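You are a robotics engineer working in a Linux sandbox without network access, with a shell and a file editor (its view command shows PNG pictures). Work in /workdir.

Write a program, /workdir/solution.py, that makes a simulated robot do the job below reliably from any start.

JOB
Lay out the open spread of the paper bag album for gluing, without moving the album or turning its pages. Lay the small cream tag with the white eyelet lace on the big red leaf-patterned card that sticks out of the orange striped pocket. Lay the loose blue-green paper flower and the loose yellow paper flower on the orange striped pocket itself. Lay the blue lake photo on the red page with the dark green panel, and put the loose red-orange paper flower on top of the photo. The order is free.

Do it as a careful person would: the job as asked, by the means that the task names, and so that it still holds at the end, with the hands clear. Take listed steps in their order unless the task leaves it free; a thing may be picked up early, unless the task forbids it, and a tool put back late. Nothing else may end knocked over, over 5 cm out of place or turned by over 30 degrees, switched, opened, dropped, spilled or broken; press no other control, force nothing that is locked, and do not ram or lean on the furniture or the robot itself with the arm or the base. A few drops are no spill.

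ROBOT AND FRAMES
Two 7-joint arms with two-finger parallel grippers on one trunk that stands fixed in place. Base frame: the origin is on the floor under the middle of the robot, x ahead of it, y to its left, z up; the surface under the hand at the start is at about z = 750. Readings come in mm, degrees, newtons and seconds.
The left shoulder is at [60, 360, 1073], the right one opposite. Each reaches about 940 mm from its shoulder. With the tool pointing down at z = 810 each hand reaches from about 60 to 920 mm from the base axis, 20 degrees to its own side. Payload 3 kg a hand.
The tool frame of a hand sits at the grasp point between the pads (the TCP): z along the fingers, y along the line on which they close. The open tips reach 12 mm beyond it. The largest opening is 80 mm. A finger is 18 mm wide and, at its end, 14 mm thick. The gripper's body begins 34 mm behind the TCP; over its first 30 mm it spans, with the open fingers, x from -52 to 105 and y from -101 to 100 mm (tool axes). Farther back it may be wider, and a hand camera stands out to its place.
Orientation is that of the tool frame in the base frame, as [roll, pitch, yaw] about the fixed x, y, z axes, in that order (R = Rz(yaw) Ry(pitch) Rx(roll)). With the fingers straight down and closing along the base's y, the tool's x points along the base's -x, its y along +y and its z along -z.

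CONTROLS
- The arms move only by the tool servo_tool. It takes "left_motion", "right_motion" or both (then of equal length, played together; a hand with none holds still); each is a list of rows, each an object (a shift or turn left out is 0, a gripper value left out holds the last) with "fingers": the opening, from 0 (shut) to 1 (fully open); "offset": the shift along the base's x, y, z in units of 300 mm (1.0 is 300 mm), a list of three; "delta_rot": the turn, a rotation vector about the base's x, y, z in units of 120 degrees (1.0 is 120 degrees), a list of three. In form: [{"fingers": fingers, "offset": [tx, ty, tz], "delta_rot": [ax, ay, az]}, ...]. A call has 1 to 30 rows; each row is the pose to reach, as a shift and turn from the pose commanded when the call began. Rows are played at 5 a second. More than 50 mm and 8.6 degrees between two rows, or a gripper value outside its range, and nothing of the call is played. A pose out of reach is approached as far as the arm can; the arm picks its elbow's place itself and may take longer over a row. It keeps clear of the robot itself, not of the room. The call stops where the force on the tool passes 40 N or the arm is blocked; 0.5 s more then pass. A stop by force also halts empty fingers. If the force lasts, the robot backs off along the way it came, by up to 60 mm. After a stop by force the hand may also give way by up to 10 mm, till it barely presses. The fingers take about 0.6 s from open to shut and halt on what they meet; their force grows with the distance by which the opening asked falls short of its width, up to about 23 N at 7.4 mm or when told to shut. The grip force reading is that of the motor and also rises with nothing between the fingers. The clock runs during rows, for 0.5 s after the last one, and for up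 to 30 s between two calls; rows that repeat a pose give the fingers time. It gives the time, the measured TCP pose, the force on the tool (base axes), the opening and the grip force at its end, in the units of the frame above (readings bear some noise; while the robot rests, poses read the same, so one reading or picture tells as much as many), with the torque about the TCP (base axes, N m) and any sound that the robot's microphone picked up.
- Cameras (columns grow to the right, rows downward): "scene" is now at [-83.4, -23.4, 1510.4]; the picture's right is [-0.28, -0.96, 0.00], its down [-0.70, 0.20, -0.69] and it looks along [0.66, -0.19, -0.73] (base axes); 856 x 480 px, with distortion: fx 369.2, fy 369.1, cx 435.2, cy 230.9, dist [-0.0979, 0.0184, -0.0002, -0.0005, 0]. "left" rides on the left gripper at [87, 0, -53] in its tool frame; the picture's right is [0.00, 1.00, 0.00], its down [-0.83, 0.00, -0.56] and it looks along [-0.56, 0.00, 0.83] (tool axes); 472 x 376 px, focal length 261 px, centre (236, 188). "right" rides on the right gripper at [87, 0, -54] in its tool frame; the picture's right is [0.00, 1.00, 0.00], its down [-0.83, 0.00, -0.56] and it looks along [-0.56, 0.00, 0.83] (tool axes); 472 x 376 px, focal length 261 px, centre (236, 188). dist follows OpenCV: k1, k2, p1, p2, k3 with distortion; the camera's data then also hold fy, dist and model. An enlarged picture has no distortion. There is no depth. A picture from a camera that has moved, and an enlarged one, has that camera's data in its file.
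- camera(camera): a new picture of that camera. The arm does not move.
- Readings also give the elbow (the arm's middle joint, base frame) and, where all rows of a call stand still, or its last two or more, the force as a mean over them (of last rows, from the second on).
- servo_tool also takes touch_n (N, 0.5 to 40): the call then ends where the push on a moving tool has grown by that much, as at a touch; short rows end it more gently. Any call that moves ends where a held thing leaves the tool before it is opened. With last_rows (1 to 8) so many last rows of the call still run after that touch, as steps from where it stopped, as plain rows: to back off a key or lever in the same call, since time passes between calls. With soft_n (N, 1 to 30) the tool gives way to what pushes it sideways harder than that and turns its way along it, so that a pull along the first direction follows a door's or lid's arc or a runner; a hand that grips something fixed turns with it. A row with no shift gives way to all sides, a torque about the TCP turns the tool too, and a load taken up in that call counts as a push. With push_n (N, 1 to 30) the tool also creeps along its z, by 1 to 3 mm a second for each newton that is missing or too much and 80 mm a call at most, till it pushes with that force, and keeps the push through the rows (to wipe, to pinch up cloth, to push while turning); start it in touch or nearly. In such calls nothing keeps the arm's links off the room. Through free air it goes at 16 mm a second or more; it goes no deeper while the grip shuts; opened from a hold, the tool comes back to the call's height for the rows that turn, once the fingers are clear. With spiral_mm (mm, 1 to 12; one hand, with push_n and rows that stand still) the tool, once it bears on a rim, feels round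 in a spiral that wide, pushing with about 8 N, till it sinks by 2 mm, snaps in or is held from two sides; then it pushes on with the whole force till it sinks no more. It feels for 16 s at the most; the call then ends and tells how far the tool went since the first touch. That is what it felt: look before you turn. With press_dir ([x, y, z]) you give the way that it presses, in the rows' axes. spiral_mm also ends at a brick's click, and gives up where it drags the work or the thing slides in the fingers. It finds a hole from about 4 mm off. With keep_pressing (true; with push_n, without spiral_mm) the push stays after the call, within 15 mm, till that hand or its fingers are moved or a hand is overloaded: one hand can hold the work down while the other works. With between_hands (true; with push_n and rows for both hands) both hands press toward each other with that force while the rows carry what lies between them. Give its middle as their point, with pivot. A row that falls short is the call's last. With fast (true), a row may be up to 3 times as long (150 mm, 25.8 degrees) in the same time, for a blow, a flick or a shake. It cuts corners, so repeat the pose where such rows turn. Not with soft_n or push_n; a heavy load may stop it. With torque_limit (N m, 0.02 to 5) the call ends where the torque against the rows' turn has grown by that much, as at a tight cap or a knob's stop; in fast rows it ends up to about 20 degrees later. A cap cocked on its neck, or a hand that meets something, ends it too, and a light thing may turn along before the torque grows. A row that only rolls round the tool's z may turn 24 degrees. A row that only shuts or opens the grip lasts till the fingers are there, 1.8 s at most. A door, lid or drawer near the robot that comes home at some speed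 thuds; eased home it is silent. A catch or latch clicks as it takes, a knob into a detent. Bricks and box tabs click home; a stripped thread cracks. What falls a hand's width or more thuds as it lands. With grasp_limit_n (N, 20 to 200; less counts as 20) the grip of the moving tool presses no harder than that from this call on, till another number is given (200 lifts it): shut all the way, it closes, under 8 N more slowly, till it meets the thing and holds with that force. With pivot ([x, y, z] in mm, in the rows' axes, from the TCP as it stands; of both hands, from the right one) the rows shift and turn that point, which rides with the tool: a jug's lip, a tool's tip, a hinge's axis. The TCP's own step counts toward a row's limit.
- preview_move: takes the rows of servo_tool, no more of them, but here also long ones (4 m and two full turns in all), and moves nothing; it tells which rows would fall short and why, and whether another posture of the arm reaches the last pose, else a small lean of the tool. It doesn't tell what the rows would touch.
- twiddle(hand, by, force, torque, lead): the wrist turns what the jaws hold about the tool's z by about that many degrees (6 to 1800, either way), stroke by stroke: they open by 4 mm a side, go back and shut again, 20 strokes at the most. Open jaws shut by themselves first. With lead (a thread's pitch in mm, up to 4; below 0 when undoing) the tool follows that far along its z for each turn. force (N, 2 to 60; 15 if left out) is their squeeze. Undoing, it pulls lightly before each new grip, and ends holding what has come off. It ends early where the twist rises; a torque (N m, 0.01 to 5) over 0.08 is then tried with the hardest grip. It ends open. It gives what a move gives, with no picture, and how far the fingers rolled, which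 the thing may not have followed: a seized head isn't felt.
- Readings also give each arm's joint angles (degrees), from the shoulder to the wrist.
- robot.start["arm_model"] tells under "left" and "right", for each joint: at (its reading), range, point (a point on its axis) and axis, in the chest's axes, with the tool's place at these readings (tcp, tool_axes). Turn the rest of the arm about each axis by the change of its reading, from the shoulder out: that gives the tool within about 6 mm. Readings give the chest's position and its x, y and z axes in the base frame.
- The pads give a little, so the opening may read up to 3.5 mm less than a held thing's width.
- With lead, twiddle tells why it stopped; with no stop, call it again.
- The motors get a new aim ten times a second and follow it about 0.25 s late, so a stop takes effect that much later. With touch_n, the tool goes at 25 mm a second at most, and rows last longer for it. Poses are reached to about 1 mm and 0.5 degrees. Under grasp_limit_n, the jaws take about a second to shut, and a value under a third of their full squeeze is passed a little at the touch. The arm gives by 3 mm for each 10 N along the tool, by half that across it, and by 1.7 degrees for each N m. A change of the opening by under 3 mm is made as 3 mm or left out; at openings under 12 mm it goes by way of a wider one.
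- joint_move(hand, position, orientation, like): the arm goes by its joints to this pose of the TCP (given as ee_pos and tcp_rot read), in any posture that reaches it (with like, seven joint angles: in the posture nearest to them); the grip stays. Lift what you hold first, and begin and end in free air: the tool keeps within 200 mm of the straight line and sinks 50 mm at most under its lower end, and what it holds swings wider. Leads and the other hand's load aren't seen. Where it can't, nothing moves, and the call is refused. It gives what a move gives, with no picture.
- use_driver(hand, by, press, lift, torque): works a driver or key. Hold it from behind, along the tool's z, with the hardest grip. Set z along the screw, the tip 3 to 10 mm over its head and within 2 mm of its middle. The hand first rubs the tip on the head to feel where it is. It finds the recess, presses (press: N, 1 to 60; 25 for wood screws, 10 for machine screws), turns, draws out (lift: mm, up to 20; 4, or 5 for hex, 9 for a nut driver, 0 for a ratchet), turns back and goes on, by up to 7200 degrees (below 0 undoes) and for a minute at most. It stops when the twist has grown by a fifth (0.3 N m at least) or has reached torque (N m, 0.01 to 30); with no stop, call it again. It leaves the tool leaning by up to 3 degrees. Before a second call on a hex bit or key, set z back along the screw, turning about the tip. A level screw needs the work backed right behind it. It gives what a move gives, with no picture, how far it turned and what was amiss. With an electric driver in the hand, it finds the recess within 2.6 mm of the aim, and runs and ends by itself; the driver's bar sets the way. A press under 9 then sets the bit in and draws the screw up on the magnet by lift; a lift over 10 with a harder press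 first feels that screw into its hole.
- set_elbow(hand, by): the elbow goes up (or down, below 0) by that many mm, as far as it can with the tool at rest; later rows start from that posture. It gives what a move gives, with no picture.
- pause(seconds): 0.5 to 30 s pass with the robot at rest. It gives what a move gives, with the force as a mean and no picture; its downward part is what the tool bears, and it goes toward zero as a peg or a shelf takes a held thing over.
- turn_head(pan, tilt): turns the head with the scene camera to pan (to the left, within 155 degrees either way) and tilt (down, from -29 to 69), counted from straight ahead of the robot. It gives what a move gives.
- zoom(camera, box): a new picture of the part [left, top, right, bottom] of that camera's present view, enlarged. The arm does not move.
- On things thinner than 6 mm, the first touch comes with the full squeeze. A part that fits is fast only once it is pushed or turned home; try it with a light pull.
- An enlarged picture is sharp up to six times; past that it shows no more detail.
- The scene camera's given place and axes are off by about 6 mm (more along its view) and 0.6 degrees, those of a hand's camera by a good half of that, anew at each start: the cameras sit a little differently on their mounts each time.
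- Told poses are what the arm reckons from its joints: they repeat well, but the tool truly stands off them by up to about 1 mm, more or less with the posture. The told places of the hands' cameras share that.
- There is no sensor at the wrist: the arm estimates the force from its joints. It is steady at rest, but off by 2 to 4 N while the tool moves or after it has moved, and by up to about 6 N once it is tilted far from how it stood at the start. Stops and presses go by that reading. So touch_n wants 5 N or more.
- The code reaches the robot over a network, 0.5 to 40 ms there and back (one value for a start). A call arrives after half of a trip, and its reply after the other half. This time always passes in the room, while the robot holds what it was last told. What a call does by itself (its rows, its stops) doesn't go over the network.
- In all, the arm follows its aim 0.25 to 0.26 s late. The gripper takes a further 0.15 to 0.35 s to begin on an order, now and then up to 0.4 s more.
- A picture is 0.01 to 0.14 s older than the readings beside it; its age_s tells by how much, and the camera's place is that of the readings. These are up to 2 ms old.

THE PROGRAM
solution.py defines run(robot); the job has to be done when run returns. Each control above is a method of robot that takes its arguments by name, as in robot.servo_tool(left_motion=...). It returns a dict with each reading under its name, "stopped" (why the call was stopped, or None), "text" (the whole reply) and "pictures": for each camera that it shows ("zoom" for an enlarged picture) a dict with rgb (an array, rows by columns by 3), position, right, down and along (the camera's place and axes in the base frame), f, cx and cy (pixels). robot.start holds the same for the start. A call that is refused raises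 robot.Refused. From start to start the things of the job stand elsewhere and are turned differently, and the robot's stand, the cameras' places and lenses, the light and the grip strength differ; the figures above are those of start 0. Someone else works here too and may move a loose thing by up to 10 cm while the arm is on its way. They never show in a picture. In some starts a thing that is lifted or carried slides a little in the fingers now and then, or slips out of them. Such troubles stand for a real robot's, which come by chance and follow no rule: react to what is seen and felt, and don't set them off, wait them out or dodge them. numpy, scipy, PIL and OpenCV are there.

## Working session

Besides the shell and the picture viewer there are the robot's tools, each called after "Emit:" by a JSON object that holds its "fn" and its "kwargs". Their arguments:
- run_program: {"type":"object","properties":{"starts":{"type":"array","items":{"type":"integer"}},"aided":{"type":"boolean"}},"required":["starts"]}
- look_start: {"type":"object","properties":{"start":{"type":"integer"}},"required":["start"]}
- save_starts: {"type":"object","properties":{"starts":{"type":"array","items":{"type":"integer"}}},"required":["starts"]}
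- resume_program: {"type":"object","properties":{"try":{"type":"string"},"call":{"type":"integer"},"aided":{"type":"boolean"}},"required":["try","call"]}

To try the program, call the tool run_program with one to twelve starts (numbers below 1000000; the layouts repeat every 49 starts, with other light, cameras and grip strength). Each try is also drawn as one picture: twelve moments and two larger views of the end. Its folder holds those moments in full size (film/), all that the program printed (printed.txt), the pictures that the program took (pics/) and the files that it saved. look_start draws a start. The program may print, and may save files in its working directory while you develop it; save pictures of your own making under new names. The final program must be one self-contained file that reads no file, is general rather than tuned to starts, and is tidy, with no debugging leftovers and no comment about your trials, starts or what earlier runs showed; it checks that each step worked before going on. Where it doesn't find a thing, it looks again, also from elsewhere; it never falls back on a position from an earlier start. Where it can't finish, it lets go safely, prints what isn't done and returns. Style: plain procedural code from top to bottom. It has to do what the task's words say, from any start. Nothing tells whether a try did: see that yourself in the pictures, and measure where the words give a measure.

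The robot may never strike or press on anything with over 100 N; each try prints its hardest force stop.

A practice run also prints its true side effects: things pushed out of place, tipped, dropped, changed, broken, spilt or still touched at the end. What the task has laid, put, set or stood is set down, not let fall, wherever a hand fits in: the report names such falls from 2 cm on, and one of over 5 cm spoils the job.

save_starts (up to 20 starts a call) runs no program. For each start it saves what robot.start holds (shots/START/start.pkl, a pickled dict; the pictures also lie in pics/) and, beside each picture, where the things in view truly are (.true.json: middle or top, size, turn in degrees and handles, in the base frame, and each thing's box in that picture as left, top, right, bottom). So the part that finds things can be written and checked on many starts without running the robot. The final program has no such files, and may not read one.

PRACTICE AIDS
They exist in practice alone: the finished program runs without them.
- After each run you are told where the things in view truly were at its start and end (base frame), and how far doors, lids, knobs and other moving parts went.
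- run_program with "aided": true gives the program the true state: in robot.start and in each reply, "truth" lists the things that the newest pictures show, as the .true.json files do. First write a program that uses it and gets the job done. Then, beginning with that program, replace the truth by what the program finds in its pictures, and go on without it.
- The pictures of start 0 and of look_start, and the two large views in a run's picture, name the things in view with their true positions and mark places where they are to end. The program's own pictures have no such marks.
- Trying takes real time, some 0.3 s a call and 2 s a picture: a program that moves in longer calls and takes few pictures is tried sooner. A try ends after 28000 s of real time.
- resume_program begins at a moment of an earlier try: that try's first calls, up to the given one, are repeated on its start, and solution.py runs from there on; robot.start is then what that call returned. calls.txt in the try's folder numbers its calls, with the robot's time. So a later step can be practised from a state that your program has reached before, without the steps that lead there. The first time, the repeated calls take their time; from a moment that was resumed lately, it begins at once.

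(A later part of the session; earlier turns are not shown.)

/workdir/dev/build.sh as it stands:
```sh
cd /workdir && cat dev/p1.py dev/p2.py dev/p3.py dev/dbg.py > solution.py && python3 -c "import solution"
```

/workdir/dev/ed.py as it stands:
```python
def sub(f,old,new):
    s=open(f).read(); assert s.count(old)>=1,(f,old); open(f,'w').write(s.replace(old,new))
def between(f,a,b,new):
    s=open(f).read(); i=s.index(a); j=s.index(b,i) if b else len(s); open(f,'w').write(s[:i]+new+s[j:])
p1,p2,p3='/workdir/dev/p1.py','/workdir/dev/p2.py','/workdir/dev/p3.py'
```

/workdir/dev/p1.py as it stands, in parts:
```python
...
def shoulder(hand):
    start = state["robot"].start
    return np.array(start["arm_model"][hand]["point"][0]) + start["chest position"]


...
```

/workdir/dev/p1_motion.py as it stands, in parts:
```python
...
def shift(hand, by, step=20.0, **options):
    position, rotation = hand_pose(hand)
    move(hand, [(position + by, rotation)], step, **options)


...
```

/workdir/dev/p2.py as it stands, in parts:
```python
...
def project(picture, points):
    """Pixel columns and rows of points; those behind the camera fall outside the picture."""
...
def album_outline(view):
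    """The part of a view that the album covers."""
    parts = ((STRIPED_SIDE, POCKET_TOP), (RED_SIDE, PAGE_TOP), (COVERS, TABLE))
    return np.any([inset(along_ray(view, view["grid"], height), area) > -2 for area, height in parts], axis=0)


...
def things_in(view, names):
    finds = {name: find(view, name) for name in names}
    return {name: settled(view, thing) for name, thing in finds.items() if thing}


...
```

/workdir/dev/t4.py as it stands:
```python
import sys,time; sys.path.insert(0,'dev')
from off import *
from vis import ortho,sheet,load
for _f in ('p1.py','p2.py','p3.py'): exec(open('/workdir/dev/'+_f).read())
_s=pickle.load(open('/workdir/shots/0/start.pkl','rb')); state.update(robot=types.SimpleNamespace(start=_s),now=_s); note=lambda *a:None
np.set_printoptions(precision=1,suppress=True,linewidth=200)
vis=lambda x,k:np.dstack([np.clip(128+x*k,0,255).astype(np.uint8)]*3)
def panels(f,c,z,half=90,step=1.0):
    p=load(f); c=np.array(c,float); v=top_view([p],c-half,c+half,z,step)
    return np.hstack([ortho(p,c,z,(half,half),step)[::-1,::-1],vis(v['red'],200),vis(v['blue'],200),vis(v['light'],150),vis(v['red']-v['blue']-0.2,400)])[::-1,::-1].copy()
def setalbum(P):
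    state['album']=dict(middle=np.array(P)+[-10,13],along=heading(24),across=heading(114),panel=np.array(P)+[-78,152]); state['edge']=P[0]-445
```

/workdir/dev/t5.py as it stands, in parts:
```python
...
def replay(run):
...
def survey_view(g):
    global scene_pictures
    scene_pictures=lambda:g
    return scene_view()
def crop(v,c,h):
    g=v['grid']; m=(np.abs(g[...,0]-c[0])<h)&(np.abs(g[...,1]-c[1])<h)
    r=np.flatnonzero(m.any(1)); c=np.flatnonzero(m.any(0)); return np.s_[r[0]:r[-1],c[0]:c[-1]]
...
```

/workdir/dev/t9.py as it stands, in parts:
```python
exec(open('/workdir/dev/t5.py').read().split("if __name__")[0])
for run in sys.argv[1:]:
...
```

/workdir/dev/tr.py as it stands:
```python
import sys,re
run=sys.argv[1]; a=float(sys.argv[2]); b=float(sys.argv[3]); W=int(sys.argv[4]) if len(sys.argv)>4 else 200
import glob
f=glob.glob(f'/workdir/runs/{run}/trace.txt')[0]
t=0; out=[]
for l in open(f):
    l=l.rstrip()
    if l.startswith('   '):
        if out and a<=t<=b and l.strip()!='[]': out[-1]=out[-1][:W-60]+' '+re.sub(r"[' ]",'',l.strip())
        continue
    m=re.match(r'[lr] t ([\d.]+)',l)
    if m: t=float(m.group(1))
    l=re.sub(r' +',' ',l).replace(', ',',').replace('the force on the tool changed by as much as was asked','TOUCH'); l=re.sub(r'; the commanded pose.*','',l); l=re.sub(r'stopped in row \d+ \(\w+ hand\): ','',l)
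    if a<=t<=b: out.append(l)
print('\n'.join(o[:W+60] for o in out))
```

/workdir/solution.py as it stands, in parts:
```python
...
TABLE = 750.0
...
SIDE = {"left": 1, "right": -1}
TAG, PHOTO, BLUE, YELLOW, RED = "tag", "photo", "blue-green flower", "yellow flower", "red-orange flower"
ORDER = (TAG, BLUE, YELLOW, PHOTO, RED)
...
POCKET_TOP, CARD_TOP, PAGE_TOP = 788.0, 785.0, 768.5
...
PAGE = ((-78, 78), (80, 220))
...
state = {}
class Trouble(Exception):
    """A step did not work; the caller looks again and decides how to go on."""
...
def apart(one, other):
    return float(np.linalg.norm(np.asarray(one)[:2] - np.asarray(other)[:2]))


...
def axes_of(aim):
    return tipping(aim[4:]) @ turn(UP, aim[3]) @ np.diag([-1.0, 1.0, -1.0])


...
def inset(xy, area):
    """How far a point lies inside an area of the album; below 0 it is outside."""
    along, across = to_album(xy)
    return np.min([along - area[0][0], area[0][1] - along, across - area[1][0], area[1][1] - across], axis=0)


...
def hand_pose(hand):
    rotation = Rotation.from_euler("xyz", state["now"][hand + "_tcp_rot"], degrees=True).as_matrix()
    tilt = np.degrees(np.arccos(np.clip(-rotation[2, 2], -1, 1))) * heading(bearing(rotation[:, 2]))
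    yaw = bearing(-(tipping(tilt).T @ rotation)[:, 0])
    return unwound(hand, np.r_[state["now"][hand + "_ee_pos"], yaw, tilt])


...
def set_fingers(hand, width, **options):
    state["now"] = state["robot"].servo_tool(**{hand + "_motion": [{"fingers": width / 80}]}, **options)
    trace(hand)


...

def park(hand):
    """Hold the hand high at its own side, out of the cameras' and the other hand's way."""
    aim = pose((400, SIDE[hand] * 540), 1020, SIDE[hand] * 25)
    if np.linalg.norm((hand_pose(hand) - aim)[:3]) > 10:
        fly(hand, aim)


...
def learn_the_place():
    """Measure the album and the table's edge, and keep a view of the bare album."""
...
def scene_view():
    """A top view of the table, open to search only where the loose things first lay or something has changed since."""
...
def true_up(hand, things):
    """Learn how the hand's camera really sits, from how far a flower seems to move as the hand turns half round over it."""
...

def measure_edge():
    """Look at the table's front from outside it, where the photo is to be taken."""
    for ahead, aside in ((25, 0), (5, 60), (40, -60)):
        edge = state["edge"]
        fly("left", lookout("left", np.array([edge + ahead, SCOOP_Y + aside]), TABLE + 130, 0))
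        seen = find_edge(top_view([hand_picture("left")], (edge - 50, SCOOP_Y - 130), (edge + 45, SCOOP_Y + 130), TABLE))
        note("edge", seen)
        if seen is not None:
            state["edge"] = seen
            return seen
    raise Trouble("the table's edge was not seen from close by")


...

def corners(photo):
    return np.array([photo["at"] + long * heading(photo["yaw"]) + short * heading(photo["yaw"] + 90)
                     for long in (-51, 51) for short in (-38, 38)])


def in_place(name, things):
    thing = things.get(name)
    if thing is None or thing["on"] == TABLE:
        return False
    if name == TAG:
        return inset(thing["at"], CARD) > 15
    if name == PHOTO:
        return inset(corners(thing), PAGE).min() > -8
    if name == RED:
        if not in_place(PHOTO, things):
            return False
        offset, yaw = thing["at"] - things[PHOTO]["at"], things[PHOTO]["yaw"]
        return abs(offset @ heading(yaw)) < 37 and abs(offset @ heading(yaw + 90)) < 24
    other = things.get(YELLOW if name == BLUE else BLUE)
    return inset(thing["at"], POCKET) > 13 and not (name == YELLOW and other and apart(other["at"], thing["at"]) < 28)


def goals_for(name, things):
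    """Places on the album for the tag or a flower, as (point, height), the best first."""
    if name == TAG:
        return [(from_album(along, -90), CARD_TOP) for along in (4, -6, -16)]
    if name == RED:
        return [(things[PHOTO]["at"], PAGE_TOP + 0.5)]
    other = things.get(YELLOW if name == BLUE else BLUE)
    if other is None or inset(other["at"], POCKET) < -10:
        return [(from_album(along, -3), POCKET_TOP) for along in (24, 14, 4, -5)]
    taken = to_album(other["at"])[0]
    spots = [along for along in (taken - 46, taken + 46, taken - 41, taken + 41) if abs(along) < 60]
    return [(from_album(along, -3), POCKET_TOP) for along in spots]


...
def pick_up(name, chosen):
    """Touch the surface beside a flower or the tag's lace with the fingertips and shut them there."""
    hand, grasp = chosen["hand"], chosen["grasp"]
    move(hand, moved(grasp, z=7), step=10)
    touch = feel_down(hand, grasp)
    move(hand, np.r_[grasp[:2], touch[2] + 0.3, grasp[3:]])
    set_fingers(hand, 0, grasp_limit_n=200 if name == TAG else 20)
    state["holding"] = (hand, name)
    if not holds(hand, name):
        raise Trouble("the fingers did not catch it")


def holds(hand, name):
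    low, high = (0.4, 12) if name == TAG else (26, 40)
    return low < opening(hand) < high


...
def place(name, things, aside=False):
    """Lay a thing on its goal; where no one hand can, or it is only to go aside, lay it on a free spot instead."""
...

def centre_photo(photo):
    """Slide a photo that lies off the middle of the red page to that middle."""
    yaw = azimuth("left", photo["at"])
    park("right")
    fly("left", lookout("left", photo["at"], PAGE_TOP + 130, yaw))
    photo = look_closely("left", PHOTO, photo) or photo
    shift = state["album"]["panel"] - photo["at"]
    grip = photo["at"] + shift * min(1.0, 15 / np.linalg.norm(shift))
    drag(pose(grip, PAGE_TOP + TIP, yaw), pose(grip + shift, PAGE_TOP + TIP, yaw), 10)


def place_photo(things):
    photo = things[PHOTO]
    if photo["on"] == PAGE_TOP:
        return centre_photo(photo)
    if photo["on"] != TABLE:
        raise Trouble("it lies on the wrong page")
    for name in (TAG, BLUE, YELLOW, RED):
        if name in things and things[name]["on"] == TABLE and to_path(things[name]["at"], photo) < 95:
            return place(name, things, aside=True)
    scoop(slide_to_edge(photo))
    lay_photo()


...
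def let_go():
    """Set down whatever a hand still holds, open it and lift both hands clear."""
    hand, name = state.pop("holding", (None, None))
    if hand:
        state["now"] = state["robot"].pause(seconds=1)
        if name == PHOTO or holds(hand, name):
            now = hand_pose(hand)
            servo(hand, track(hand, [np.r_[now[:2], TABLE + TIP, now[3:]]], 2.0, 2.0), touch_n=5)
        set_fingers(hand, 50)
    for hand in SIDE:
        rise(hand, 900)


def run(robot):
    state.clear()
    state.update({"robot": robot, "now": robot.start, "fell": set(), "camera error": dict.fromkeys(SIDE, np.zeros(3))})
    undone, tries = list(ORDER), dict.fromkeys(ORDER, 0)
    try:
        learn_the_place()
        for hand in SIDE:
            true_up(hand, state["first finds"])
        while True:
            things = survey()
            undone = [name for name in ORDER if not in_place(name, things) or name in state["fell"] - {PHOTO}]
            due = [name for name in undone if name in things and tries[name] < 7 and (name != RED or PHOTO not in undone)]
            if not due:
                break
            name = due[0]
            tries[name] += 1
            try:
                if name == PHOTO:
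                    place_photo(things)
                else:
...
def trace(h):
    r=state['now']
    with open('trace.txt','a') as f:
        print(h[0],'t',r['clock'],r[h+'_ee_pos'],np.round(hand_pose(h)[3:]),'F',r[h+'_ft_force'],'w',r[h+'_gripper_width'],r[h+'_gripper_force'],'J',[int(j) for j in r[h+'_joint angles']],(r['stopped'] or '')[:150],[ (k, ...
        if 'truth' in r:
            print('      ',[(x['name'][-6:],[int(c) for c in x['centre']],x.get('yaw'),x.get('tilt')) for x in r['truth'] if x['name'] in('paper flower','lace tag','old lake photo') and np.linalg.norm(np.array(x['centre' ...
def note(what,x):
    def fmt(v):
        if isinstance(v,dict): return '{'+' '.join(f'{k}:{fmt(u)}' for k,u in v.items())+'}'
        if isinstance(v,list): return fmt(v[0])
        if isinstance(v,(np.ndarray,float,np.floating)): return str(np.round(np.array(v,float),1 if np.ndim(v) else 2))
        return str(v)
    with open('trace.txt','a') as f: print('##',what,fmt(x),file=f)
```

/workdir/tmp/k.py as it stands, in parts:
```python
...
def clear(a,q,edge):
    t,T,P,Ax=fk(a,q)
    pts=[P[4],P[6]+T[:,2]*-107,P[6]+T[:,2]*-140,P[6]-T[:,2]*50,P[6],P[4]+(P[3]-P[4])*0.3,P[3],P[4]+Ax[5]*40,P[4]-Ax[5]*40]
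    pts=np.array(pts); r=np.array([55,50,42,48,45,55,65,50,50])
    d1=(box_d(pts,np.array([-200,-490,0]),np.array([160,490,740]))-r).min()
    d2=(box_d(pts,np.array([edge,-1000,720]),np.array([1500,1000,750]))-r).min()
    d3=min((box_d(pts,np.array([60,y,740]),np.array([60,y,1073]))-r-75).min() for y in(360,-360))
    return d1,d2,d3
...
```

View /workdir/runs/024_start29/film.png

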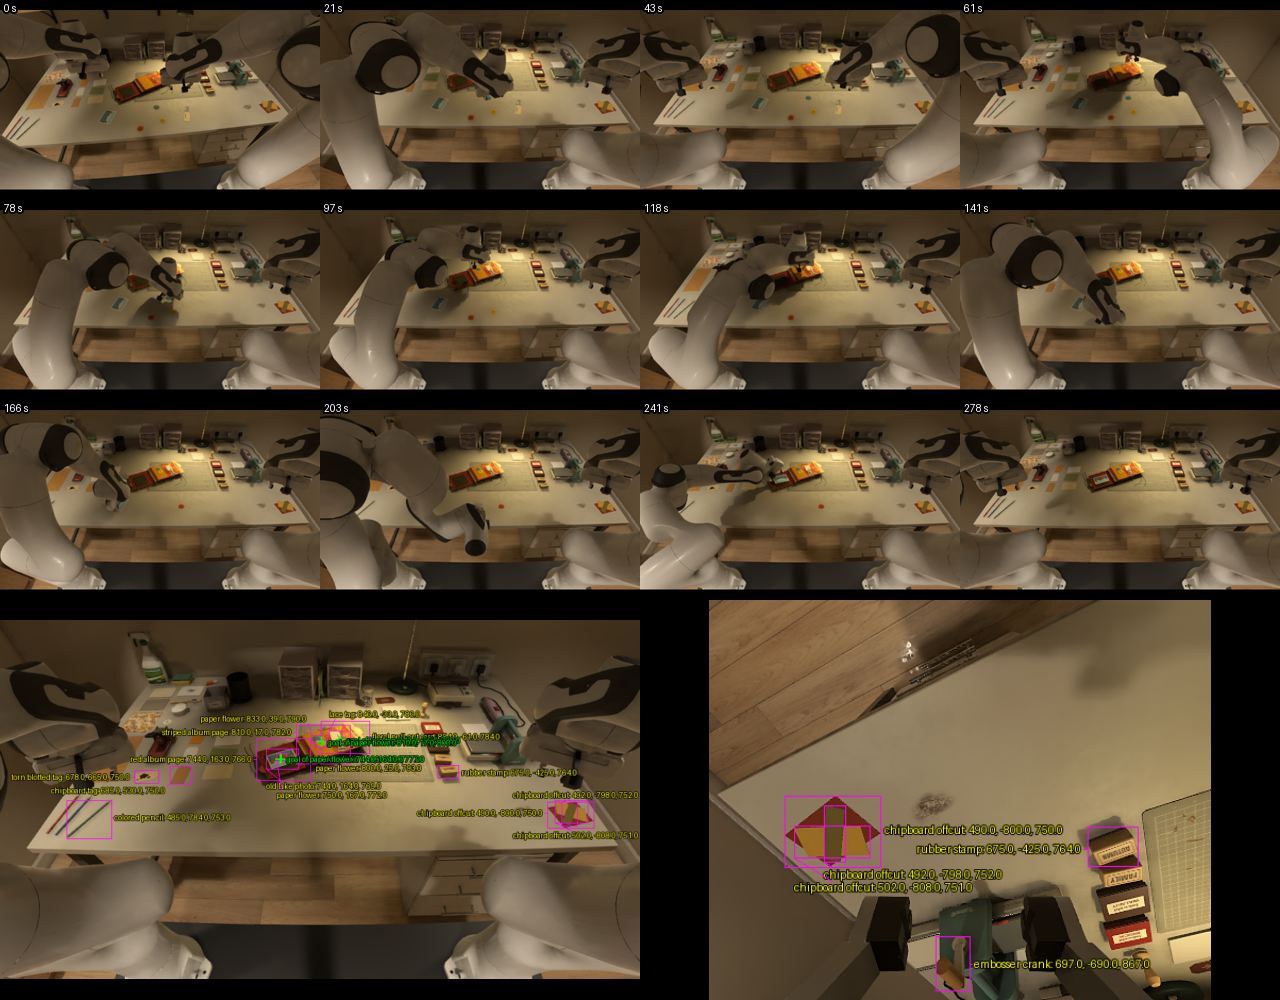

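```bash
cd /workdir && python3 - <<'E'
exec(open('dev/ed.py').read())
sub(p3,'for along in (24, 14, 4, -5)]','for along in (26, 16, 6, -4)]')
sub(p3,'(taken - 46, taken + 46, taken - 41, taken + 41) if abs(along) < 60]','(taken - 52, taken + 52, taken - 46, taken + 46) if abs(along) < 59]')
sub(p3,'apart(other["at"], thing["at"]) < 28)','apart(other["at"], thing["at"]) < 37)')
sub(p3,'tries[name] < 7','tries[name] < 10')
sub(p2,'''                park(hand)
                state.update({"album": album, "edge": edge + shift[0], "scene shift": np.r_[shift, 0]})
''','''                state["album seen from"] = (hand, axes_of(hand_pose(hand)))
                park(hand)
                state.update({"album": album, "edge": edge + shift[0], "scene shift": np.r_[shift, 0]})
''')
sub(p2,'''def measure_edge():''','''def true_up_album():
    """Correct the album's place, and with it the scene camera's, by the error of the camera that measured it."""
    hand, axes = state["album seen from"]
    error = (axes @ state["camera error"][hand])[:2]
    state["album"]["middle"] -= error
    state["album"]["panel"] -= error
    state["scene shift"][:2] -= error
    note("album", state["album"])


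def measure_edge():''')
sub(p3,'''            true_up(hand, state["first finds"])
''','''            true_up(hand, state["first finds"])
        true_up_album()
''')
E
cat > dev/drop.py <<'E'

_servo = servo
def servo(hand, aims, widths=None, **options):
    name = state.get("holding", (None, None))[1]
    done = state.setdefault("dropped", set())
    if name in (TAG, PHOTO) and name not in done and apart(aims[0], aims[-1]) > 150 and (name == TAG or abs(aims[-1][3] + 90) > 30):
        done.add(name)
        rng = np.random.default_rng(int(abs(state["album"]["panel"].sum()) * 1000) + len(name))
        frac = rng.uniform(0.5, 1.0)
        _servo(hand, aims[:int(frac * len(aims))], None, **options)
        note("DROP", {name: frac})
        set_fingers(hand, 30)
        state["now"] = state["robot"].pause(seconds=1); trace(hand)
        state["fell"].add(state.pop("holding")[1])
        raise Trouble("forced drop at %.2f" % frac)
    return _servo(hand, aims, widths, **options)
E
sh dev/build.sh; cat dev/drop.py >> solution.py; python3 -c "import solution"
```

```text
(no output)
```

Emit:
{"fn": "run_program", "kwargs": {"starts": [71,78,52,61], "aided": true}}

```text
start 71: the program ran to its end; ended at 443 s after 269 calls; force stops 0; side effects: none; picture: runs/025_start71/film.png
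truly, at the start (base frame, mm): paper flower middle [578.0, -121.0, 752.0], turned 67.0 degrees; striped album page middle [810.0, -33.0, 782.0], turned to -0.0 degrees (shut 0.0, open 180.0); lace tag middle [501.0, -78.0, 751.0], turned 39.0 degrees; floral pull-out card middle [854.0, -112.0, 784.0], turned -66.0 degrees; old lake photo middle [468.0, 122.0, 750.0], turned 16.0 degrees; red album page middle [744.0, 113.0, 766.0], turned to 180.5 degrees (shut 0.0, open 180.0); paper flower middle [480.0, -303.0, 752.0], turned -129.0 degrees; paper flower middle [555.0, -286.0, 752.0], turned 75.0 degrees; eyelet lace middle [541.0, -42.0, 754.0], its own corners [[529.0, -70.0, 759.0], [570.0, -40.0, 754.0], [555.0, -15.0, 755.0], [509.0, -47.0, 757.0]], 72% lying open; journal card middle [735.0, 129.0, 766.0], turned 114.0 degrees; album cover middle [742.0, 113.0, 756.0], turned to 180.5 degrees (shut 0.0, open 180.0); album tie middle [743.0, 231.0, 752.0]; album tie middle [762.0, 223.0, 752.0]; olive album page middle [807.0, -33.0, 773.0], turned to -0.0 degrees (shut 0.0, open 180.0); brown album page middle [808.0, -33.0, 764.0], turned to -0.0 degrees (shut 0.0, open 180.0); paper bag album middle [806.0, -30.0, 767.0], turned -66.0 degrees
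truly, at the end (base frame, mm): paper flower middle [825.0, -11.0, 790.0], turned 67.0 degrees; striped album page middle [810.0, -33.0, 782.0], turned to -0.0 degrees (shut 0.0, open 180.0); lace tag middle [833.0, -103.0, 790.0], turned -163.0 degrees; floral pull-out card middle [853.0, -111.0, 784.0], turned -66.0 degrees; old lake photo middle [736.0, 107.0, 769.0], turned -67.0 degrees; red album page middle [744.0, 113.0, 766.0], turned to 180.5 degrees (shut 0.0, open 180.0); paper flower middle [777.0, -31.0, 790.0], turned -112.0 degrees; paper flower middle [736.0, 108.0, 772.0], turned 101.0 degrees; colored pencil middle [485.0, 734.0, 753.0], turned -117.0 degrees; rubber stamp middle [675.0, -475.0, 764.0], turned -84.0 degrees; colored pencil middle [498.0, 801.0, 753.0], turned -103.0 degrees; embosser crank middle [697.0, -740.0, 867.0], turned to 0.0 degrees (shut 0.0, open 1800.0); torn blotted tag middle [678.0, 615.0, 750.0], turned -76.0 degrees; chipboard tag middle [685.0, 480.0, 750.0], turned -2.0 degrees; chipboard offcut middle [492.0, -848.0, 752.0], turned -42.0 degrees; colored pencil middle [506.0, 844.0, 753.0], turned -97.0 degrees
truly, parts that move: striped album page turns from 0 (shut) to 180 (open) degrees: -0 at the start, -0 to -0 on the way, -0 at the end; red album page turns from 0 (shut) to 180 (open) degrees: 180.5 at the start, 180.5 to 180.5 on the way, 180.5 at the end; album cover turns from 0 (shut) to 180 (open) degrees: 180.5 at the start, 179.9 to 180.5 on the way, 180.5 at the end; olive album page turns from 0 (shut) to 180 (open) degrees: -0 at the start, -0 to -0 on the way, -0 at the end; brown album page turns from 0 (shut) to 180 (open) degrees: -0 at the start, -0 to -0 on the way, -0 at the end; embosser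 crank turns from 0 (shut) to 1800 (open) degrees: 0 at the start, 0 to 0 on the way, 0 at the end
tag: forced drop at 0.72
tag: it slipped out of the fingers
photo: forced drop at 0.56
Not done: tag

start 78: the program ran to its end; ended at 325 s after 208 calls; force stops 0; side effects: none; picture: runs/025_start78/film.png
truly, at the start (base frame, mm): paper flower middle [577.0, -31.0, 752.0], turned -82.0 degrees; striped album page middle [810.0, 17.0, 782.0], turned to -0.0 degrees (shut 0.0, open 180.0); lace tag middle [480.0, -215.0, 751.0], turned -14.0 degrees; floral pull-out card middle [854.0, -61.0, 784.0], turned -66.0 degrees; old lake photo middle [531.0, 283.0, 750.0], turned 161.0 degrees; red album page middle [744.0, 163.0, 766.0], turned to 180.5 degrees (shut 0.0, open 180.0); paper flower middle [467.0, -61.0, 752.0], turned 51.0 degrees; paper flower middle [423.0, 76.0, 752.0], turned -137.0 degrees; eyelet lace middle [533.0, -226.0, 754.0], its own corners [[504.0, -233.0, 759.0], [552.0, -248.0, 754.0], [563.0, -220.0, 755.0], [510.0, -203.0, 757.0]], 72% lying open; album tie middle [759.0, -107.0, 753.0]; album tie middle [778.0, -130.0, 753.0]; grid craft mat middle [809.0, -129.0, 751.0], turned -90.0 degrees; rubber stamp middle [675.0, -425.0, 764.0], turned -84.0 degrees; rubber stamp middle [735.0, -422.0, 764.0], turned -95.0 degrees; journal card middle [735.0, 180.0, 766.0], turned 114.0 degrees; olive album page middle [807.0, 17.0, 773.0], turned to -0.0 degrees (shut 0.0, open 180.0)
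truly, at the end (base frame, mm): paper flower middle [823.0, 37.0, 790.0], turned -46.0 degrees; striped album page middle [810.0, 17.0, 782.0], turned to -0.0 degrees (shut 0.0, open 180.0); lace tag middle [752.0, -113.0, 773.0], turned -128.0 degrees; floral pull-out card middle [854.0, -61.0, 784.0], turned -66.0 degrees; old lake photo middle [701.0, 147.0, 769.0], turned 115.0 degrees; red album page middle [744.0, 163.0, 766.0], turned to 180.5 degrees (shut 0.0, open 180.0); paper flower middle [777.0, 17.0, 790.0], turned 95.0 degrees; paper flower middle [699.0, 146.0, 772.0], turned -102.0 degrees; embosser crank middle [698.0, -690.0, 867.0], turned to 0.0 degrees (shut 0.0, open 1800.0); colored pencil middle [485.0, 784.0, 753.0], turned -117.0 degrees; chipboard offcut middle [492.0, -798.0, 752.0], turned -42.0 degrees; chipboard offcut middle [490.0, -800.0, 750.0], turned -78.0 degrees; rubber stamp middle [675.0, -425.0, 764.0], turned -84.0 degrees; chipboard tag middle [685.0, 530.0, 750.0], turned -2.0 degrees; chipboard offcut middle [502.0, -808.0, 751.0], turned -112.0 degrees; torn blotted tag middle [678.0, 665.0, 750.0], turned -76.0 degrees
truly, parts that move: striped album page turns from 0 (shut) to 180 (open) degrees: -0 at the start, -0 to -0 on the way, -0 at the end; red album page turns from 0 (shut) to 180 (open) degrees: 180.5 at the start, 180.5 to 180.5 on the way, 180.5 at the end; olive album page turns from 0 (shut) to 180 (open) degrees: -0 at the start, -0 to -0 on the way, -0 at the end; embosser crank turns from 0 (shut) to 1800 (open) degrees: 0 at the start, 0 to 0 on the way, 0 at the end; album cover turns from 0 (shut) to 180 (open) degrees: 180.5 at the start, 180.5 to 180.5 on the way, 180.5 at the end; brown album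 page turns from 0 (shut) to 180 (open) degrees: -0 at the start, -0 to -0 on the way, -0 at the end
tag: forced drop at 0.88
photo: forced drop at 0.92
Not done: tag

start 52: the program ran to its end; ended at 311 s after 183 calls; force stops 0; side effects: none; picture: runs/025_start52/film.png
truly, at the start (base frame, mm): paper flower middle [620.0, 312.0, 752.0], turned 21.0 degrees; striped album page middle [810.0, 17.0, 782.0], turned to -0.0 degrees (shut 0.0, open 180.0); lace tag middle [443.0, -278.0, 751.0], turned 132.0 degrees; floral pull-out card middle [854.0, -62.0, 784.0], turned -66.0 degrees; old lake photo middle [501.0, 514.0, 750.0], turned 39.0 degrees; red album page middle [744.0, 163.0, 766.0], turned to 180.5 degrees (shut 0.0, open 180.0); paper flower middle [594.0, 10.0, 752.0], turned 95.0 degrees; paper flower middle [480.0, 98.0, 752.0], turned 36.0 degrees; chipboard card middle [695.0, 395.0, 750.0], turned -87.0 degrees; eyelet lace middle [405.0, -240.0, 754.0], its own corners [[433.0, -250.0, 759.0], [402.0, -211.0, 754.0], [377.0, -228.0, 755.0], [412.0, -271.0, 757.0]], 72% lying open; album tie middle [743.0, 281.0, 752.0]; album tie middle [762.0, 273.0, 752.0]; journal card middle [735.0, 179.0, 766.0], turned 114.0 degrees; chipboard card middle [790.0, 400.0, 750.0], turned -94.0 degrees; album cover middle [742.0, 163.0, 756.0], turned to 180.5 degrees (shut 0.0, open 180.0); chipboard tag middle [685.0, 530.0, 750.0], turned -2.0 degrees
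truly, at the end (base frame, mm): paper flower middle [821.0, 37.0, 790.0], turned 25.0 degrees; striped album page middle [810.0, 17.0, 782.0], turned to -0.0 degrees (shut 0.0, open 180.0); lace tag middle [838.0, -53.0, 786.0], turned -165.0 degrees; floral pull-out card middle [854.0, -62.0, 784.0], turned -66.0 degrees; old lake photo middle [700.0, 149.0, 769.0], turned -64.0 degrees; red album page middle [744.0, 163.0, 766.0], turned to 180.5 degrees (shut 0.0, open 180.0); paper flower middle [771.0, 14.0, 790.0], turned 127.0 degrees; paper flower middle [694.0, 148.0, 772.0], turned 68.0 degrees; embosser crank middle [697.0, -690.0, 867.0], turned to 0.0 degrees (shut 0.0, open 1800.0); colored pencil middle [485.0, 784.0, 753.0], turned -117.0 degrees; chipboard offcut middle [492.0, -798.0, 752.0], turned -42.0 degrees; chipboard offcut middle [490.0, -800.0, 750.0], turned -78.0 degrees; rubber stamp middle [675.0, -425.0, 764.0], turned -84.0 degrees; chipboard tag middle [685.0, 530.0, 750.0], turned -2.0 degrees; chipboard offcut middle [502.0, -808.0, 751.0], turned -112.0 degrees; torn blotted tag middle [678.0, 665.0, 750.0], turned -76.0 degrees
truly, parts that move: striped album page turns from 0 (shut) to 180 (open) degrees: -0 at the start, -0 to -0 on the way, -0 at the end; red album page turns from 0 (shut) to 180 (open) degrees: 180.5 at the start, 180.5 to 180.5 on the way, 180.5 at the end; album cover turns from 0 (shut) to 180 (open) degrees: 180.5 at the start, 180.5 to 180.5 on the way, 180.5 at the end; olive album page turns from 0 (shut) to 180 (open) degrees: -0 at the start, -0 to -0 on the way, -0 at the end; brown album page turns from 0 (shut) to 180 (open) degrees: -0 at the start, -0 to -0 on the way, -0 at the end; embosser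 crank turns from 0 (shut) to 1800 (open) degrees: 0 at the start, 0 to 0 on the way, 0 at the end
tag: forced drop at 0.54
photo: forced drop at 0.94
All five things lie in their places.

start 61: the program ran to its end; ended at 333 s after 211 calls; force stops 0; side effects: none; picture: runs/025_start61/film.png
truly, at the start (base frame, mm): paper flower middle [642.0, 26.0, 752.0], turned -66.0 degrees; striped album page middle [860.0, -33.0, 782.0], turned to -0.0 degrees (shut 0.0, open 180.0); lace tag middle [510.0, -10.0, 751.0], turned 169.0 degrees; floral pull-out card middle [904.0, -112.0, 784.0], turned -66.0 degrees; old lake photo middle [556.0, 457.0, 750.0], turned 23.0 degrees; red album page middle [794.0, 113.0, 766.0], turned to 180.5 degrees (shut 0.0, open 180.0); paper flower middle [495.0, -332.0, 752.0], turned 102.0 degrees; paper flower middle [607.0, 133.0, 752.0], turned -107.0 degrees; chipboard card middle [745.0, 345.0, 750.0], turned -87.0 degrees; eyelet lace middle [456.0, -2.0, 754.0], its own corners [[485.0, 7.0, 759.0], [436.0, 19.0, 754.0], [426.0, -9.0, 755.0], [480.0, -23.0, 757.0]], 72% lying open; album tie middle [793.0, 231.0, 752.0]; album tie middle [812.0, 223.0, 752.0]; chipboard tag middle [735.0, 480.0, 750.0], turned -2.0 degrees; journal card middle [785.0, 129.0, 766.0], turned 114.0 degrees; album tie middle [809.0, -157.0, 753.0]; chipboard card middle [840.0, 350.0, 750.0], turned -94.0 degrees
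truly, at the end (base frame, mm): paper flower middle [881.0, -3.0, 790.0], turned -91.0 degrees; striped album page middle [895.0, -14.0, 782.0], turned to -0.0 degrees (shut 0.0, open 180.0); lace tag middle [874.0, -110.0, 787.0], turned -76.0 degrees; floral pull-out card middle [932.0, -95.0, 784.0], turned -70.0 degrees; old lake photo middle [782.0, 120.0, 769.0], turned -66.0 degrees; red album page middle [840.0, 136.0, 766.0], turned to 180.5 degrees (shut 0.0, open 180.0); paper flower middle [831.0, -21.0, 790.0], turned 117.0 degrees; paper flower middle [780.0, 121.0, 772.0], turned -72.0 degrees; colored pencil middle [535.0, 734.0, 753.0], turned -117.0 degrees; colored pencil middle [548.0, 801.0, 753.0], turned -103.0 degrees; rubber stamp middle [725.0, -475.0, 764.0], turned -84.0 degrees; embosser crank middle [747.0, -740.0, 867.0], turned to 0.0 degrees (shut 0.0, open 1800.0); torn blotted tag middle [728.0, 615.0, 750.0], turned -76.0 degrees; chipboard offcut middle [542.0, -848.0, 752.0], turned -42.0 degrees; colored pencil middle [556.0, 844.0, 753.0], turned -97.0 degrees; chipboard offcut middle [540.0, -850.0, 750.0], turned -78.0 degrees
truly, parts that move: striped album page turns from 0 (shut) to 180 (open) degrees: -0 at the start, -0 to -0 on the way, -0 at the end; red album page turns from 0 (shut) to 180 (open) degrees: 180.5 at the start, 180.5 to 180.5 on the way, 180.5 at the end; olive album page turns from 0 (shut) to 180 (open) degrees: -0 at the start, -0 to -0 on the way, -0 at the end; brown album page turns from 0 (shut) to 180 (open) degrees: -0 at the start, -0 to -0 on the way, -0 at the end; embosser crank turns from 0 (shut) to 1800 (open) degrees: 0 at the start, 0 to 0 on the way, 0 at the end; album cover turns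 from 0 (shut) to 180 (open) degrees: 180.5 at the start, 178.7 to 180.5 on the way, 180.5 at the end; hole punch lever turns from 0 (shut) to 22 (open) degrees: -0 at the start, -0 to -0 on the way, -0 at the end
tag: forced drop at 0.82
photo: forced drop at 0.91
Not done: tag
```

```bash
cd /workdir && for r in 71 78 61; do echo == $r; grep -A4 "## DROP" runs/025_start$r/trace.txt | grep "^   " | sed -n '2p;4p' | cut -c1-200; done; python3 dev/tr.py 025_start61 205 300 130 | grep -v "^## survey" | cut -c1-175 | grep -v "^r t" | head -50; cat dev/t5.py | head -40
```

```text
== 71
       [('ce tag', [756, -98, 787], -90.0, 3)]
       [(' photo', [594, 51, 794], -53.0, 58)]
== 78
       []
       [(' photo', [705, 141, 805], 114.0, 44)]
== 61
       []
       [(' photo', [739, 85, 805], -66.0, 44)]
l t 207.1 [449.2,25.1,763.4] [ 0. 0. -0.] F [0.8,-0.3,0.8] w 39.9 0.0  [(photo,[436,25,750],0.0,0)]
l t 208.0 [449.6,24.8,763.1] [-0. 0. -0.] F [-1.7,2.1,12.3] w 40.1 0.7 [(photo,[437,25,750],0.0,0)]
l t 209.5 [445.7,24.0,763.0] [-0. 0. -0.] F [6.1,-0.6,10.3] w 40.1 0.1 [(photo,[433,24,750],0.0,0)]
l t 210.6 [442.3,25.2,788.0] [-0. -0. -0.] F [1.7,0.0,-0.2] w 39.9 0.0 [(photo,[432,24,750],0.0,0)]
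l t 211.9 [442.7,25.1,879.6] [-0. 0. 0.] F [2.0,0.1,0.2] w 39.9 0.1 J [44,11,-3,135,0,32,40]
## look {photo:{at:[432.3 23.7] yaw:0.0 size:[94. 69.] filled:0.88}}
l t 214.7 [415.4,23.5,900.3] [-90. 0. 0.] F [0.6,0.1,0.2] w 39.9 0.1 J [40,6,2,139,-1,34,-45]
l t 216.9 [385.6,24.1,857.7] [-90. 52. -0.] F [2.7,-0.4,-0.3] w 80.0 0 [(photo,[432,24,750],0.0,0)]
l t 221.6 [409.8,23.1,768.6] [-90. 52. -0.] F [1.4,0.7,0.6] w 80.0 0.1 [(photo,[432,24,750],0.0,0)]
l t 225.7 [437.4,24.3,837.3] [-90. 52. -0.] F [1.8,0.5,0.4] w 80.0 0.0 [(photo,[446,24,781],0.0,37)]
l t 229.8 [416.1,23.3,810.8] [-90. 52. 0.] F [2.3,-0.4,0.9] w 12.2 0.0 [(photo,[449,24,780],0.0,36)]
l t 230.9 [416.1,23.3,810.8] [-90. 52. 0.] F [2.4,-0.4,0.8] w 0.4 31.2 [(photo,[451,24,783],0.0,38)]
l t 232.2 [431.1,23.4,830.7] [-90. 52. 0.] F [2.9,-0.4,-0.5] w 0.4 31. [(photo,[466,24,803],0.0,38)]
## look {photo:None}
l t 234.2 [552.4,49.7,862.0] [-90. 22. 0.] F [2.1,-0.6,0.3] w 0.4 31.0 [(photo,[570,50,820],-1.0,68)]
l t 236.6 [553.1,50.4,862.4] [-90. 22. 0.] F [2.4,0.2,-0.5] w 0.4 31.8 [(photo,[570,51,821],-1.0,68)]
l t 241.5 [729.8,108.4,850.3] [-156. 17. -38.] F [1.2,0.2,-0.3] w 0.4  [(photo,[742,81,817],-67.0,48)]
## DROP {photo:0.91}
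l t 242.7 [729.8,108.5,850.1] [-156. 17. -38.] F [0.7,0.5,-0.4] w 30.4 [(photo,[740,85,805],-66.0,44)]
l t 244.2 [729.8,108.5,850.1] [-156. 17. -38.] F [0.7,0.3,-0.3] w 30.4 [(photo,[739,85,805],-66.0,44)]
l t 245.1 [729.5,108.2,899.8] [-156. 17. -38.] F [1.5,0.7,-0.8] w 30.4 0.1 J [-45,79,74,102,-68,32,-110]
l t 248.7 [399.9,540.0,1020.1] [25. 0. -0.] F [1.3,0.2,0.4] w 30.4 0.0 J [-28,-25,0,152,0,52,-3]
l t 258.8 [648.4,131.6,999.8] [ 0. -0. 0.] F [1.2,0.8,0.5] w 30.4 0.1 J [20,18,0,105,0,56,21]
l t 261.5 [478.2,349.4,999.3] [ 0. -0. 0.] F [0.1,0.0,0.5] w 30.4 0.1 J [2,-16,0,148,0,48,1]
l t 264.3 [735.1,90.2,898.5] [-22. -0. -0.] F [1.0,0.1,1.1] w 30.4 0.0 [(photo,[735,91,769],-62.0,1)]
## look {photo:{at:[736.8 89.4] yaw:-62.74 size:[96.1 70.7] filled:0.87}}
l t 266.1 [749.8,98.1,786.9] [-22. 0. -0.] F [-0.2,0.5,0.9] w 10.5 0.0 [(photo,[735,91,769],-62.0,1)]
l t 270.6 [749.4,98.0,779.1] [-22. 0. -0.] F [1.3,0.9,2.4] w 10.3 0.0  [(photo,[735,91,766],-62.0,2)]
l t 271.5 [750.0,97.7,778.6] [-22. 0. -0.] F [0.0,2.1,9.4] w 10.3 0.2  [(photo,[736,91,766],-62.0,3)]
l t 275.2 [796.5,124.6,778.0] [-22. 0. -0.] F [-2.1,-1.1,14.1] w 10.7  [(photo,[782,119,765],-67.0,3)]
l t 276.3 [795.4,128.2,799.8] [-21. -0. 0.] F [1.2,0.2,-0.3] w 10.5 0. [(photo,[782,120,769],-66.0,1)]
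l t 277.6 [795.2,128.1,881.0] [-21. -0. 0.] F [0.9,0.2,-0.3] w 10.5 0. [(photo,[782,120,769],-66.0,1)]
l t 280.9 [400.1,539.8,1020.3] [25. -0. -0.] F [1.5,0.2,0.6] w 10.5 0.1 J [-27,-25,0,152,0,52,-2]
l t 290.9 [648.8,130.4,1000.2] [ 0. -0. 0.] F [1.3,-0.7,0.2] w 10.5 0.1 J [21,18,0,104,0,57,21]
l t 292.9 [478.5,350.5,1000.6] [ 0. -0. 0.] F [2.2,-0.5,0.6] w 10.5 0.0 J [1,-16,0,148,0,48,1]
## plan {hand:left grasp:[609.5 134.3 762.5 -22.3 0. -0. ] release:[780.7 120.5 783. -0.9 0. -0. ] cost:0.0}
l t 294.9 [609.9,134.9,880.1] [-22. 0. -0.] F [1.6,1.5,0.1] w 10.5 0.0 [(flower,[607,133,752],-107.0,0)]
## look {red-orange flower:{at:[606.8 132.7] score:0.94}}
l t 296.8 [606.4,132.5,791.3] [-22. -0. -0.] F [0.8,-0.3,0.0] w 51.9 0 [(flower,[607,133,752],-107.0,0)]
## look {red-orange flower:{at:[603.5 134.1] score:0.9}}
l t 298.1 [606.6,132.3,768.9] [-23. -0. -0.] F [1.1,1.4,1.0] w 51.9 0. [(flower,[607,133,752],-107.0,0)]
exec(open('/workdir/dev/t4.py').read())
import glob,re
def replay(run):
    d=f'runs/{run}/pics/'
    fs=sorted(glob.glob(d+'*zoom*.png'))
    line=[l for l in open(f'runs/{run}/trace.txt') if l.startswith('## place')][0]
    A=[np.array([float(x) for x in m.split()]) for m in re.findall(r'\[([^\]]*)\]',line)]
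    ac=(A[3]-A[0]); ac=heading(114)
    state['album']=dict(middle=A[0],across=ac,along=heading(24),panel=A[3]); state['scene shift']=A[4]; state['edge']=float(re.search(r'edge:([\d.]+)',line).group(1))
    groups=[[load(f) for f in fs[i:i+3]] for i in range(0,len(fs),3)]
    v=table_view(groups[0]); v['open']=v['seen']&~album_outline(v)
    state['first pictures']=groups[0]; state['first finds']=things_in(v,ORDER)
    return groups
def survey_view(g):
    global scene_pictures
    scene_pictures=lambda:g
    return scene_view()
def crop(v,c,h):
    g=v['grid']; m=(np.abs(g[...,0]-c[0])<h)&(np.abs(g[...,1]-c[1])<h)
    r=np.flatnonzero(m.any(1)); c=np.flatnonzero(m.any(0)); return np.s_[r[0]:r[-1],c[0]:c[-1]]
if __name__=='__main__':
    G=replay(sys.argv[1]); ims=[]
    for k in eval(sys.argv[2]):
        v=survey_view(G[k])
        print(k,{n:(t['at'],t['on'],round(float(t.get('score',0)),2),t.get('size')) for n,t in things_in(v,ORDER).items()})
        S=crop(v,eval(sys.argv[3]),130)
        ims.append(np.hstack([vis(v['light'][S],150),vis((v['red']-v['blue']+.15*v['light'])[S],300),vis(v['open'][S]*1.0,100)])[::-1,::-1].copy())
    sheet(ims,1,'tmp/s.png',1000)
```

```bash
cd /workdir && cat > dev/t11.py <<'E'
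exec(open('/workdir/dev/t5.py').read().split("if __name__")[0])
ims=[]
for run,k,c in eval(sys.argv[1]):
    G=replay(run); v=survey_view(G[k]); S=crop(v,c,85)
    print(run,{n:(t['at'],t['on']) for n,t in things_in(v,[TAG]).items()})
    p=G[k][2]; cols,rows=project({**p,'position':np.array(p['position'])+state['scene shift']},np.dstack([v['grid'][S],np.full(v['grid'][S].shape[:2],752.)]))
    rgb=cv2.remap(p['rgb'],cols.astype(np.float32),rows.astype(np.float32),cv2.INTER_LINEAR)
    ims.append(cv2.resize(np.hstack([rgb,vis(v['light'][S],150),vis((v['red']-v['blue']+.15*v['light'])[S],300),vis((v['open']*1.0+album_outline(v)*0.5-1)[S],100)])[::-1,::-1].copy(),None,fx=2,fy=2))
w=min(i.shape[1] for i in ims); cv2.imwrite('tmp/s.png',np.vstack([i[:,:w] for i in ims])[...,::-1])
E
python3 dev/t11.py "[('025_start71',-1,(875,-108)),('025_start78',-1,(775,-118)),('025_start61',2,(915,-115))]"; python3 dev/tr.py 025_start71 60 100 130 | grep -v "^## survey" | cut -c1-165 | grep -v "^l t" | sed 's/,(flower[^)]*)//g' | head -24
```

```text
025_start71 {}
025_start78 {}
025_start61 {}
r t 61.6 [752.0,-82.2,898.1] [80. 7. 2.] F [-2.5,-0.4,-0.2] w 1.9 19.6 [(cetag,[752,-64,856],-103.0,81)]
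## DROP {tag:0.72}
r t 63.2 [751.9,-82.1,898.2] [80. 6. 2.] F [-2.4,-0.7,0.0] w 29.8 0.1  [(cetag,[755,-98,787],-90.0,3)]
r t 64.7 [751.9,-82.1,898.1] [80. 6. 2.] F [-2.4,-0.7,-0.1] w 29.8 0.0 [(cetag,[756,-98,787],-90.0,3)]
r t 67.4 [399.9,-540.2,1020.1] [-25. 0. 0.] F [-1.4,-1.4,0.1] w 29.8 0.0 J [-27,-25,0,152,0,52,-3]
## plan {hand:right grasp:[ 746.3 -152.6 798. 85.9 0. 0. ] release:[845.6 -99.8 896.4 18.3 9.5 3.1] cost:10.0}
r t 71.0 [745.9,-151.7,914.2] [86. -0. -0.] F [0.1,-1.4,0.6] w 29.8 0.1 J [15,39,1,84,-1,56,-68]
## look {tag:{at:[753.5 -98.1] yaw:90.0 score:1781.0 size:[71. 39.] lace:[ 750. -152.1]}}
r t 72.7 [750.4,-152.9,826.6] [90. 0. -0.] F [-1.4,-1.1,-0.7] w 45.9 0 [(cetag,[756,-98,787],-90.0,3)]
## look {tag:None}
r t 73.9 [750.2,-153.2,879.7] [90. 0. -0.] F [-1.3,-0.4,-1.0] w 45.9 0 [(cetag,[756,-98,787],-90.0,3)]
r t 74.7 [750.1,-151.9,914.6] [90. 0. -0.] F [-1.6,-1.9,0.2] w 45.9 0.0 J [15,40,1,83,0,56,-72]
## look {tag:{at:[754. -97.1] yaw:90.0 score:1681.0 size:[71. 39.] lace:[ 750.5 -151.1]}}
r t 76.4 [750.3,-151.8,825.6] [90. 0. 0.] F [-0.8,-1.2,-0.6] w 45.9 0. [(cetag,[756,-98,787],-90.0,3)]
r t 77.5 [750.2,-150.7,805.7] [90. 0. 0.] F [-1.6,0.5,0.5] w 45.9 0.1  [(cetag,[756,-98,787],-90.0,3)]
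r t 83.2 [751.1,-150.7,796.9] [90. 0. 0.] F [-3.0,-1.2,1.5] w 45.9 0.0 [(cetag,[756,-98,787],-90.0,3)]
r t 83.9 [750.1,-151.6,796.9] [90. -0. 0.] F [-1.4,-0.9,1.2] w 45.9 0. [(cetag,[756,-98,787],-90.0,3)]
r t 85.4 [750.1,-151.9,796.9] [90. -0. 0.] F [-1.4,-1.3,0.5] w 0.9 19. [(cetag,[754,-99,787],-97.0,3)]
r t 87.8 [750.2,-152.1,897.8] [90. -0. 0.] F [-1.2,0.5,-0.3] w 0.9 20. [(cetag,[749,-132,848],-92.0,78)]
r t 91.1 [845.5,-98.9,898.1] [19. 9. 3.] F [-1.9,-0.8,0.8] w 0.3 19.8  [(cetag,[862,-90,850],-148.0,83)]
r t 93.8 [845.6,-99.0,898.0] [18. 9. 3.] F [-2.0,0.4,0.2] w 50.2 0.1 J [(cetag,[836,-105,791],-163.0,8)]
r t 97.5 [399.9,-540.0,1019.9] [-25. 0. -0.] F [-1.6,-1.1,-0.2] w 50.2 0.1 J [-27,-25,0,152,0,52,-2]
r t 99.9 [422.7,-329.8,999.8] [-0. -0. -0.] F [-0.6,-1.3,0.8] w 50.2 0.0 J [4,-27,0,157,0,49,4]
```

View /workdir/tmp/s.png

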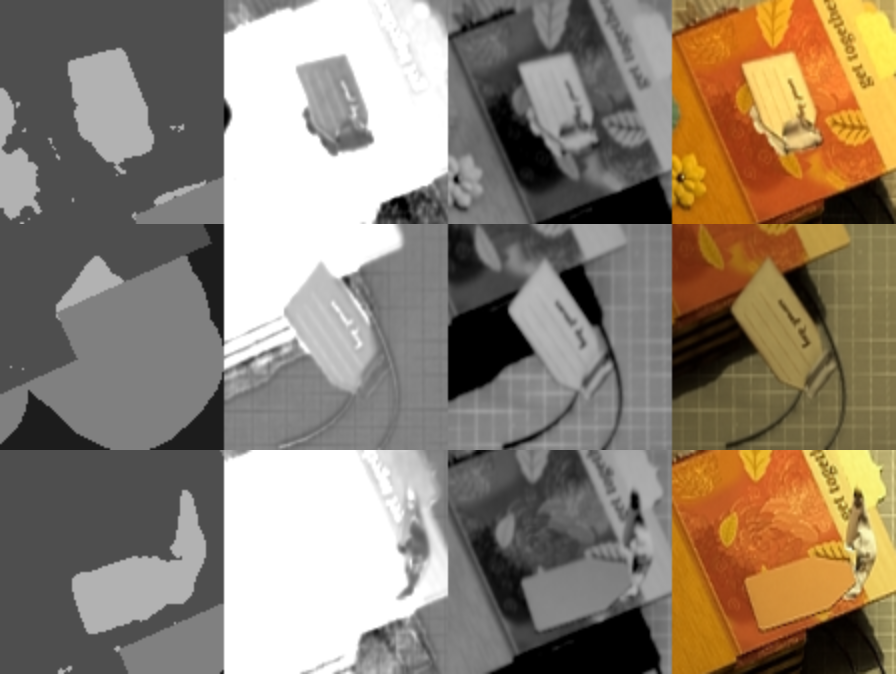

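```bash
cd /workdir && python3 dev/tr.py 019_start6 0 300 110 | grep -v "^##" | grep "cetag.*,8[0-9][0-9]\]\|photo,.*,8[0-9][0-9]\]\|held thing" | cut -c1-130 | head -14; grep -n " 7[0-9]\.[0-9] s\| 6[0-9]\.[0-9] s\| 26[0-9]\.[0-9] s" runs/019_start6/calls.txt | cut -d: -f2 | tr '\n' ';'; grep "held thing" runs/018_start6/trace.txt | cut -c1-60
```

```text
r t 86.2 [430.7,-28.6,899.0] [-71. -0. -0.] F [1.4 [(cetag,[437,-50,853],86.0,76)]
r t 91.3 [882.6,-111.4,897.3] [17. 19. 6.] F [0.9, [(cetag,[898,-106,857],131.0,87)]
r t 176.2 [809.3,-47.2,827.6] [23. 4. 2.] F [0.9,0 [(flower,[850,-30,790],-87.0,0),(cetag,[877,-120,785],-174.0,1),(flower,[807,-4
r t 177.1 [810.5,-47.9,809.8] [23. 5. 2.] F [-0.5, [(flower,[850,-30,790],-87.0,0),(cetag,[877,-120,785],-174.0,1),(flower,[808,-4
l t 264.3 [425.9,26.9,830.3] [-90. 52. 0.] F [-0.2 [(photo,[462,27,802],179.0,38)]
l t 270.9 [749.5,113.0,850.0] [-157. 16. -39.] F [ [(photo,[762,84,816],112.0,48)]
l t 271.8 [783.5,126.9,850.6] [-157. 17. -39.] F [ [(photo,[796,98,817],113.0,48)]
l t 275.5 [783.3,126.9,839.2] [-157. 17. -39.] F [ [(photo,[796,97,806],113.0,47)]
l t 276.2 [783.1,125.9,840.7] [-157. 16. -39.] F [ [(photo,[795,97,807],112.0,48)]
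l t 280.3 [794.7,100.1,867.7] [-157. 16. -38.] F [ [(photo,[797,93,806],113.0,45)]
38 63.7 s servo_tool;39 63.7 s camera;40 65.2 s servo_tool;41 66.7 s joint_move;42 66.7 s camera;43 67.6 s servo_tool;44 71.0 s joint_move;45 71.0 s zoom;46 71.0 s zoom;47 71.0 s zoom;48 75.5 s joint_move;49 75.5 s camera;50 77.2 s servo_tool;51 77.2 s camera;52 78.4 s servo_tool;167 262.1 s servo_tool;168 263.0 s servo_tool;169 264.3 s servo_tool;170 264.3 s camera;l t 63.8 [554.9, -110.1, 780.9] [-44.  -0.   0.] F [-0.6, -1
r t 86.8 [751.9, -59.8, 828.0] [24. 16.  7.] F [1.3, 1.2, 0.
r t 110.0 [723.6, -70.8, 808.3] [24. 11.  5.] F [-0.2, 0.1, 
r t 131.4 [722.4, -67.4, 818.9] [24. 11.  5.] F [0.4, -0.4, 
```

```bash
cd /workdir && python3 - <<'E'
exec(open('dev/ed.py').read())
between(p3,'def centre_photo(photo):','def place_photo(things):','')
sub(p3,'''    if photo["on"] == PAGE_TOP:
        return centre_photo(photo)
    if photo["on"] != TABLE:
        raise Trouble("it lies on the wrong page")
''','''    if photo["on"] != TABLE:
        raise Trouble("it lies askew on the album, where it cannot be taken up")
''')
between(p3,'def corners(photo):','def in_place(','')
sub(p3,'''        return inset(corners(thing), PAGE).min() > -8
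''','''        return inset(thing["at"], PAGE) > 22
''')
sub(p3,'''    if not holds(hand, name):
        state["fell"].add(name)
''','''    if name != TAG and not holds(hand, name):
        state["fell"].add(name)
''')
sub(p3,'''        if name == PHOTO or holds(hand, name):
''','''        if name in (TAG, PHOTO) or holds(hand, name):
''')
E
cat > dev/x2.py <<'E'

def run(robot):
    state.clear()
    state.update({"robot": robot, "now": robot.start, "fell": set(), "camera error": dict.fromkeys(SIDE, np.zeros(3))})
    learn_the_place()
    for hand in SIDE:
        true_up(hand, state["first finds"])
    true_up_album()
    for k in range(10):
        things = things_in(scene_view(), ORDER)
        if TAG not in things:
            print(k, "tag not found"); break
        try:
            place(TAG, things, aside=things[TAG]["on"] != TABLE)
            print(k, "ok", end="; ")
        except (Trouble, robot.Refused) as trouble:
            print(k, trouble); let_go()
E
sh dev/build.sh; cat dev/x2.py >> solution.py; python3 -c "import solution"
```

```text
(no output)
```

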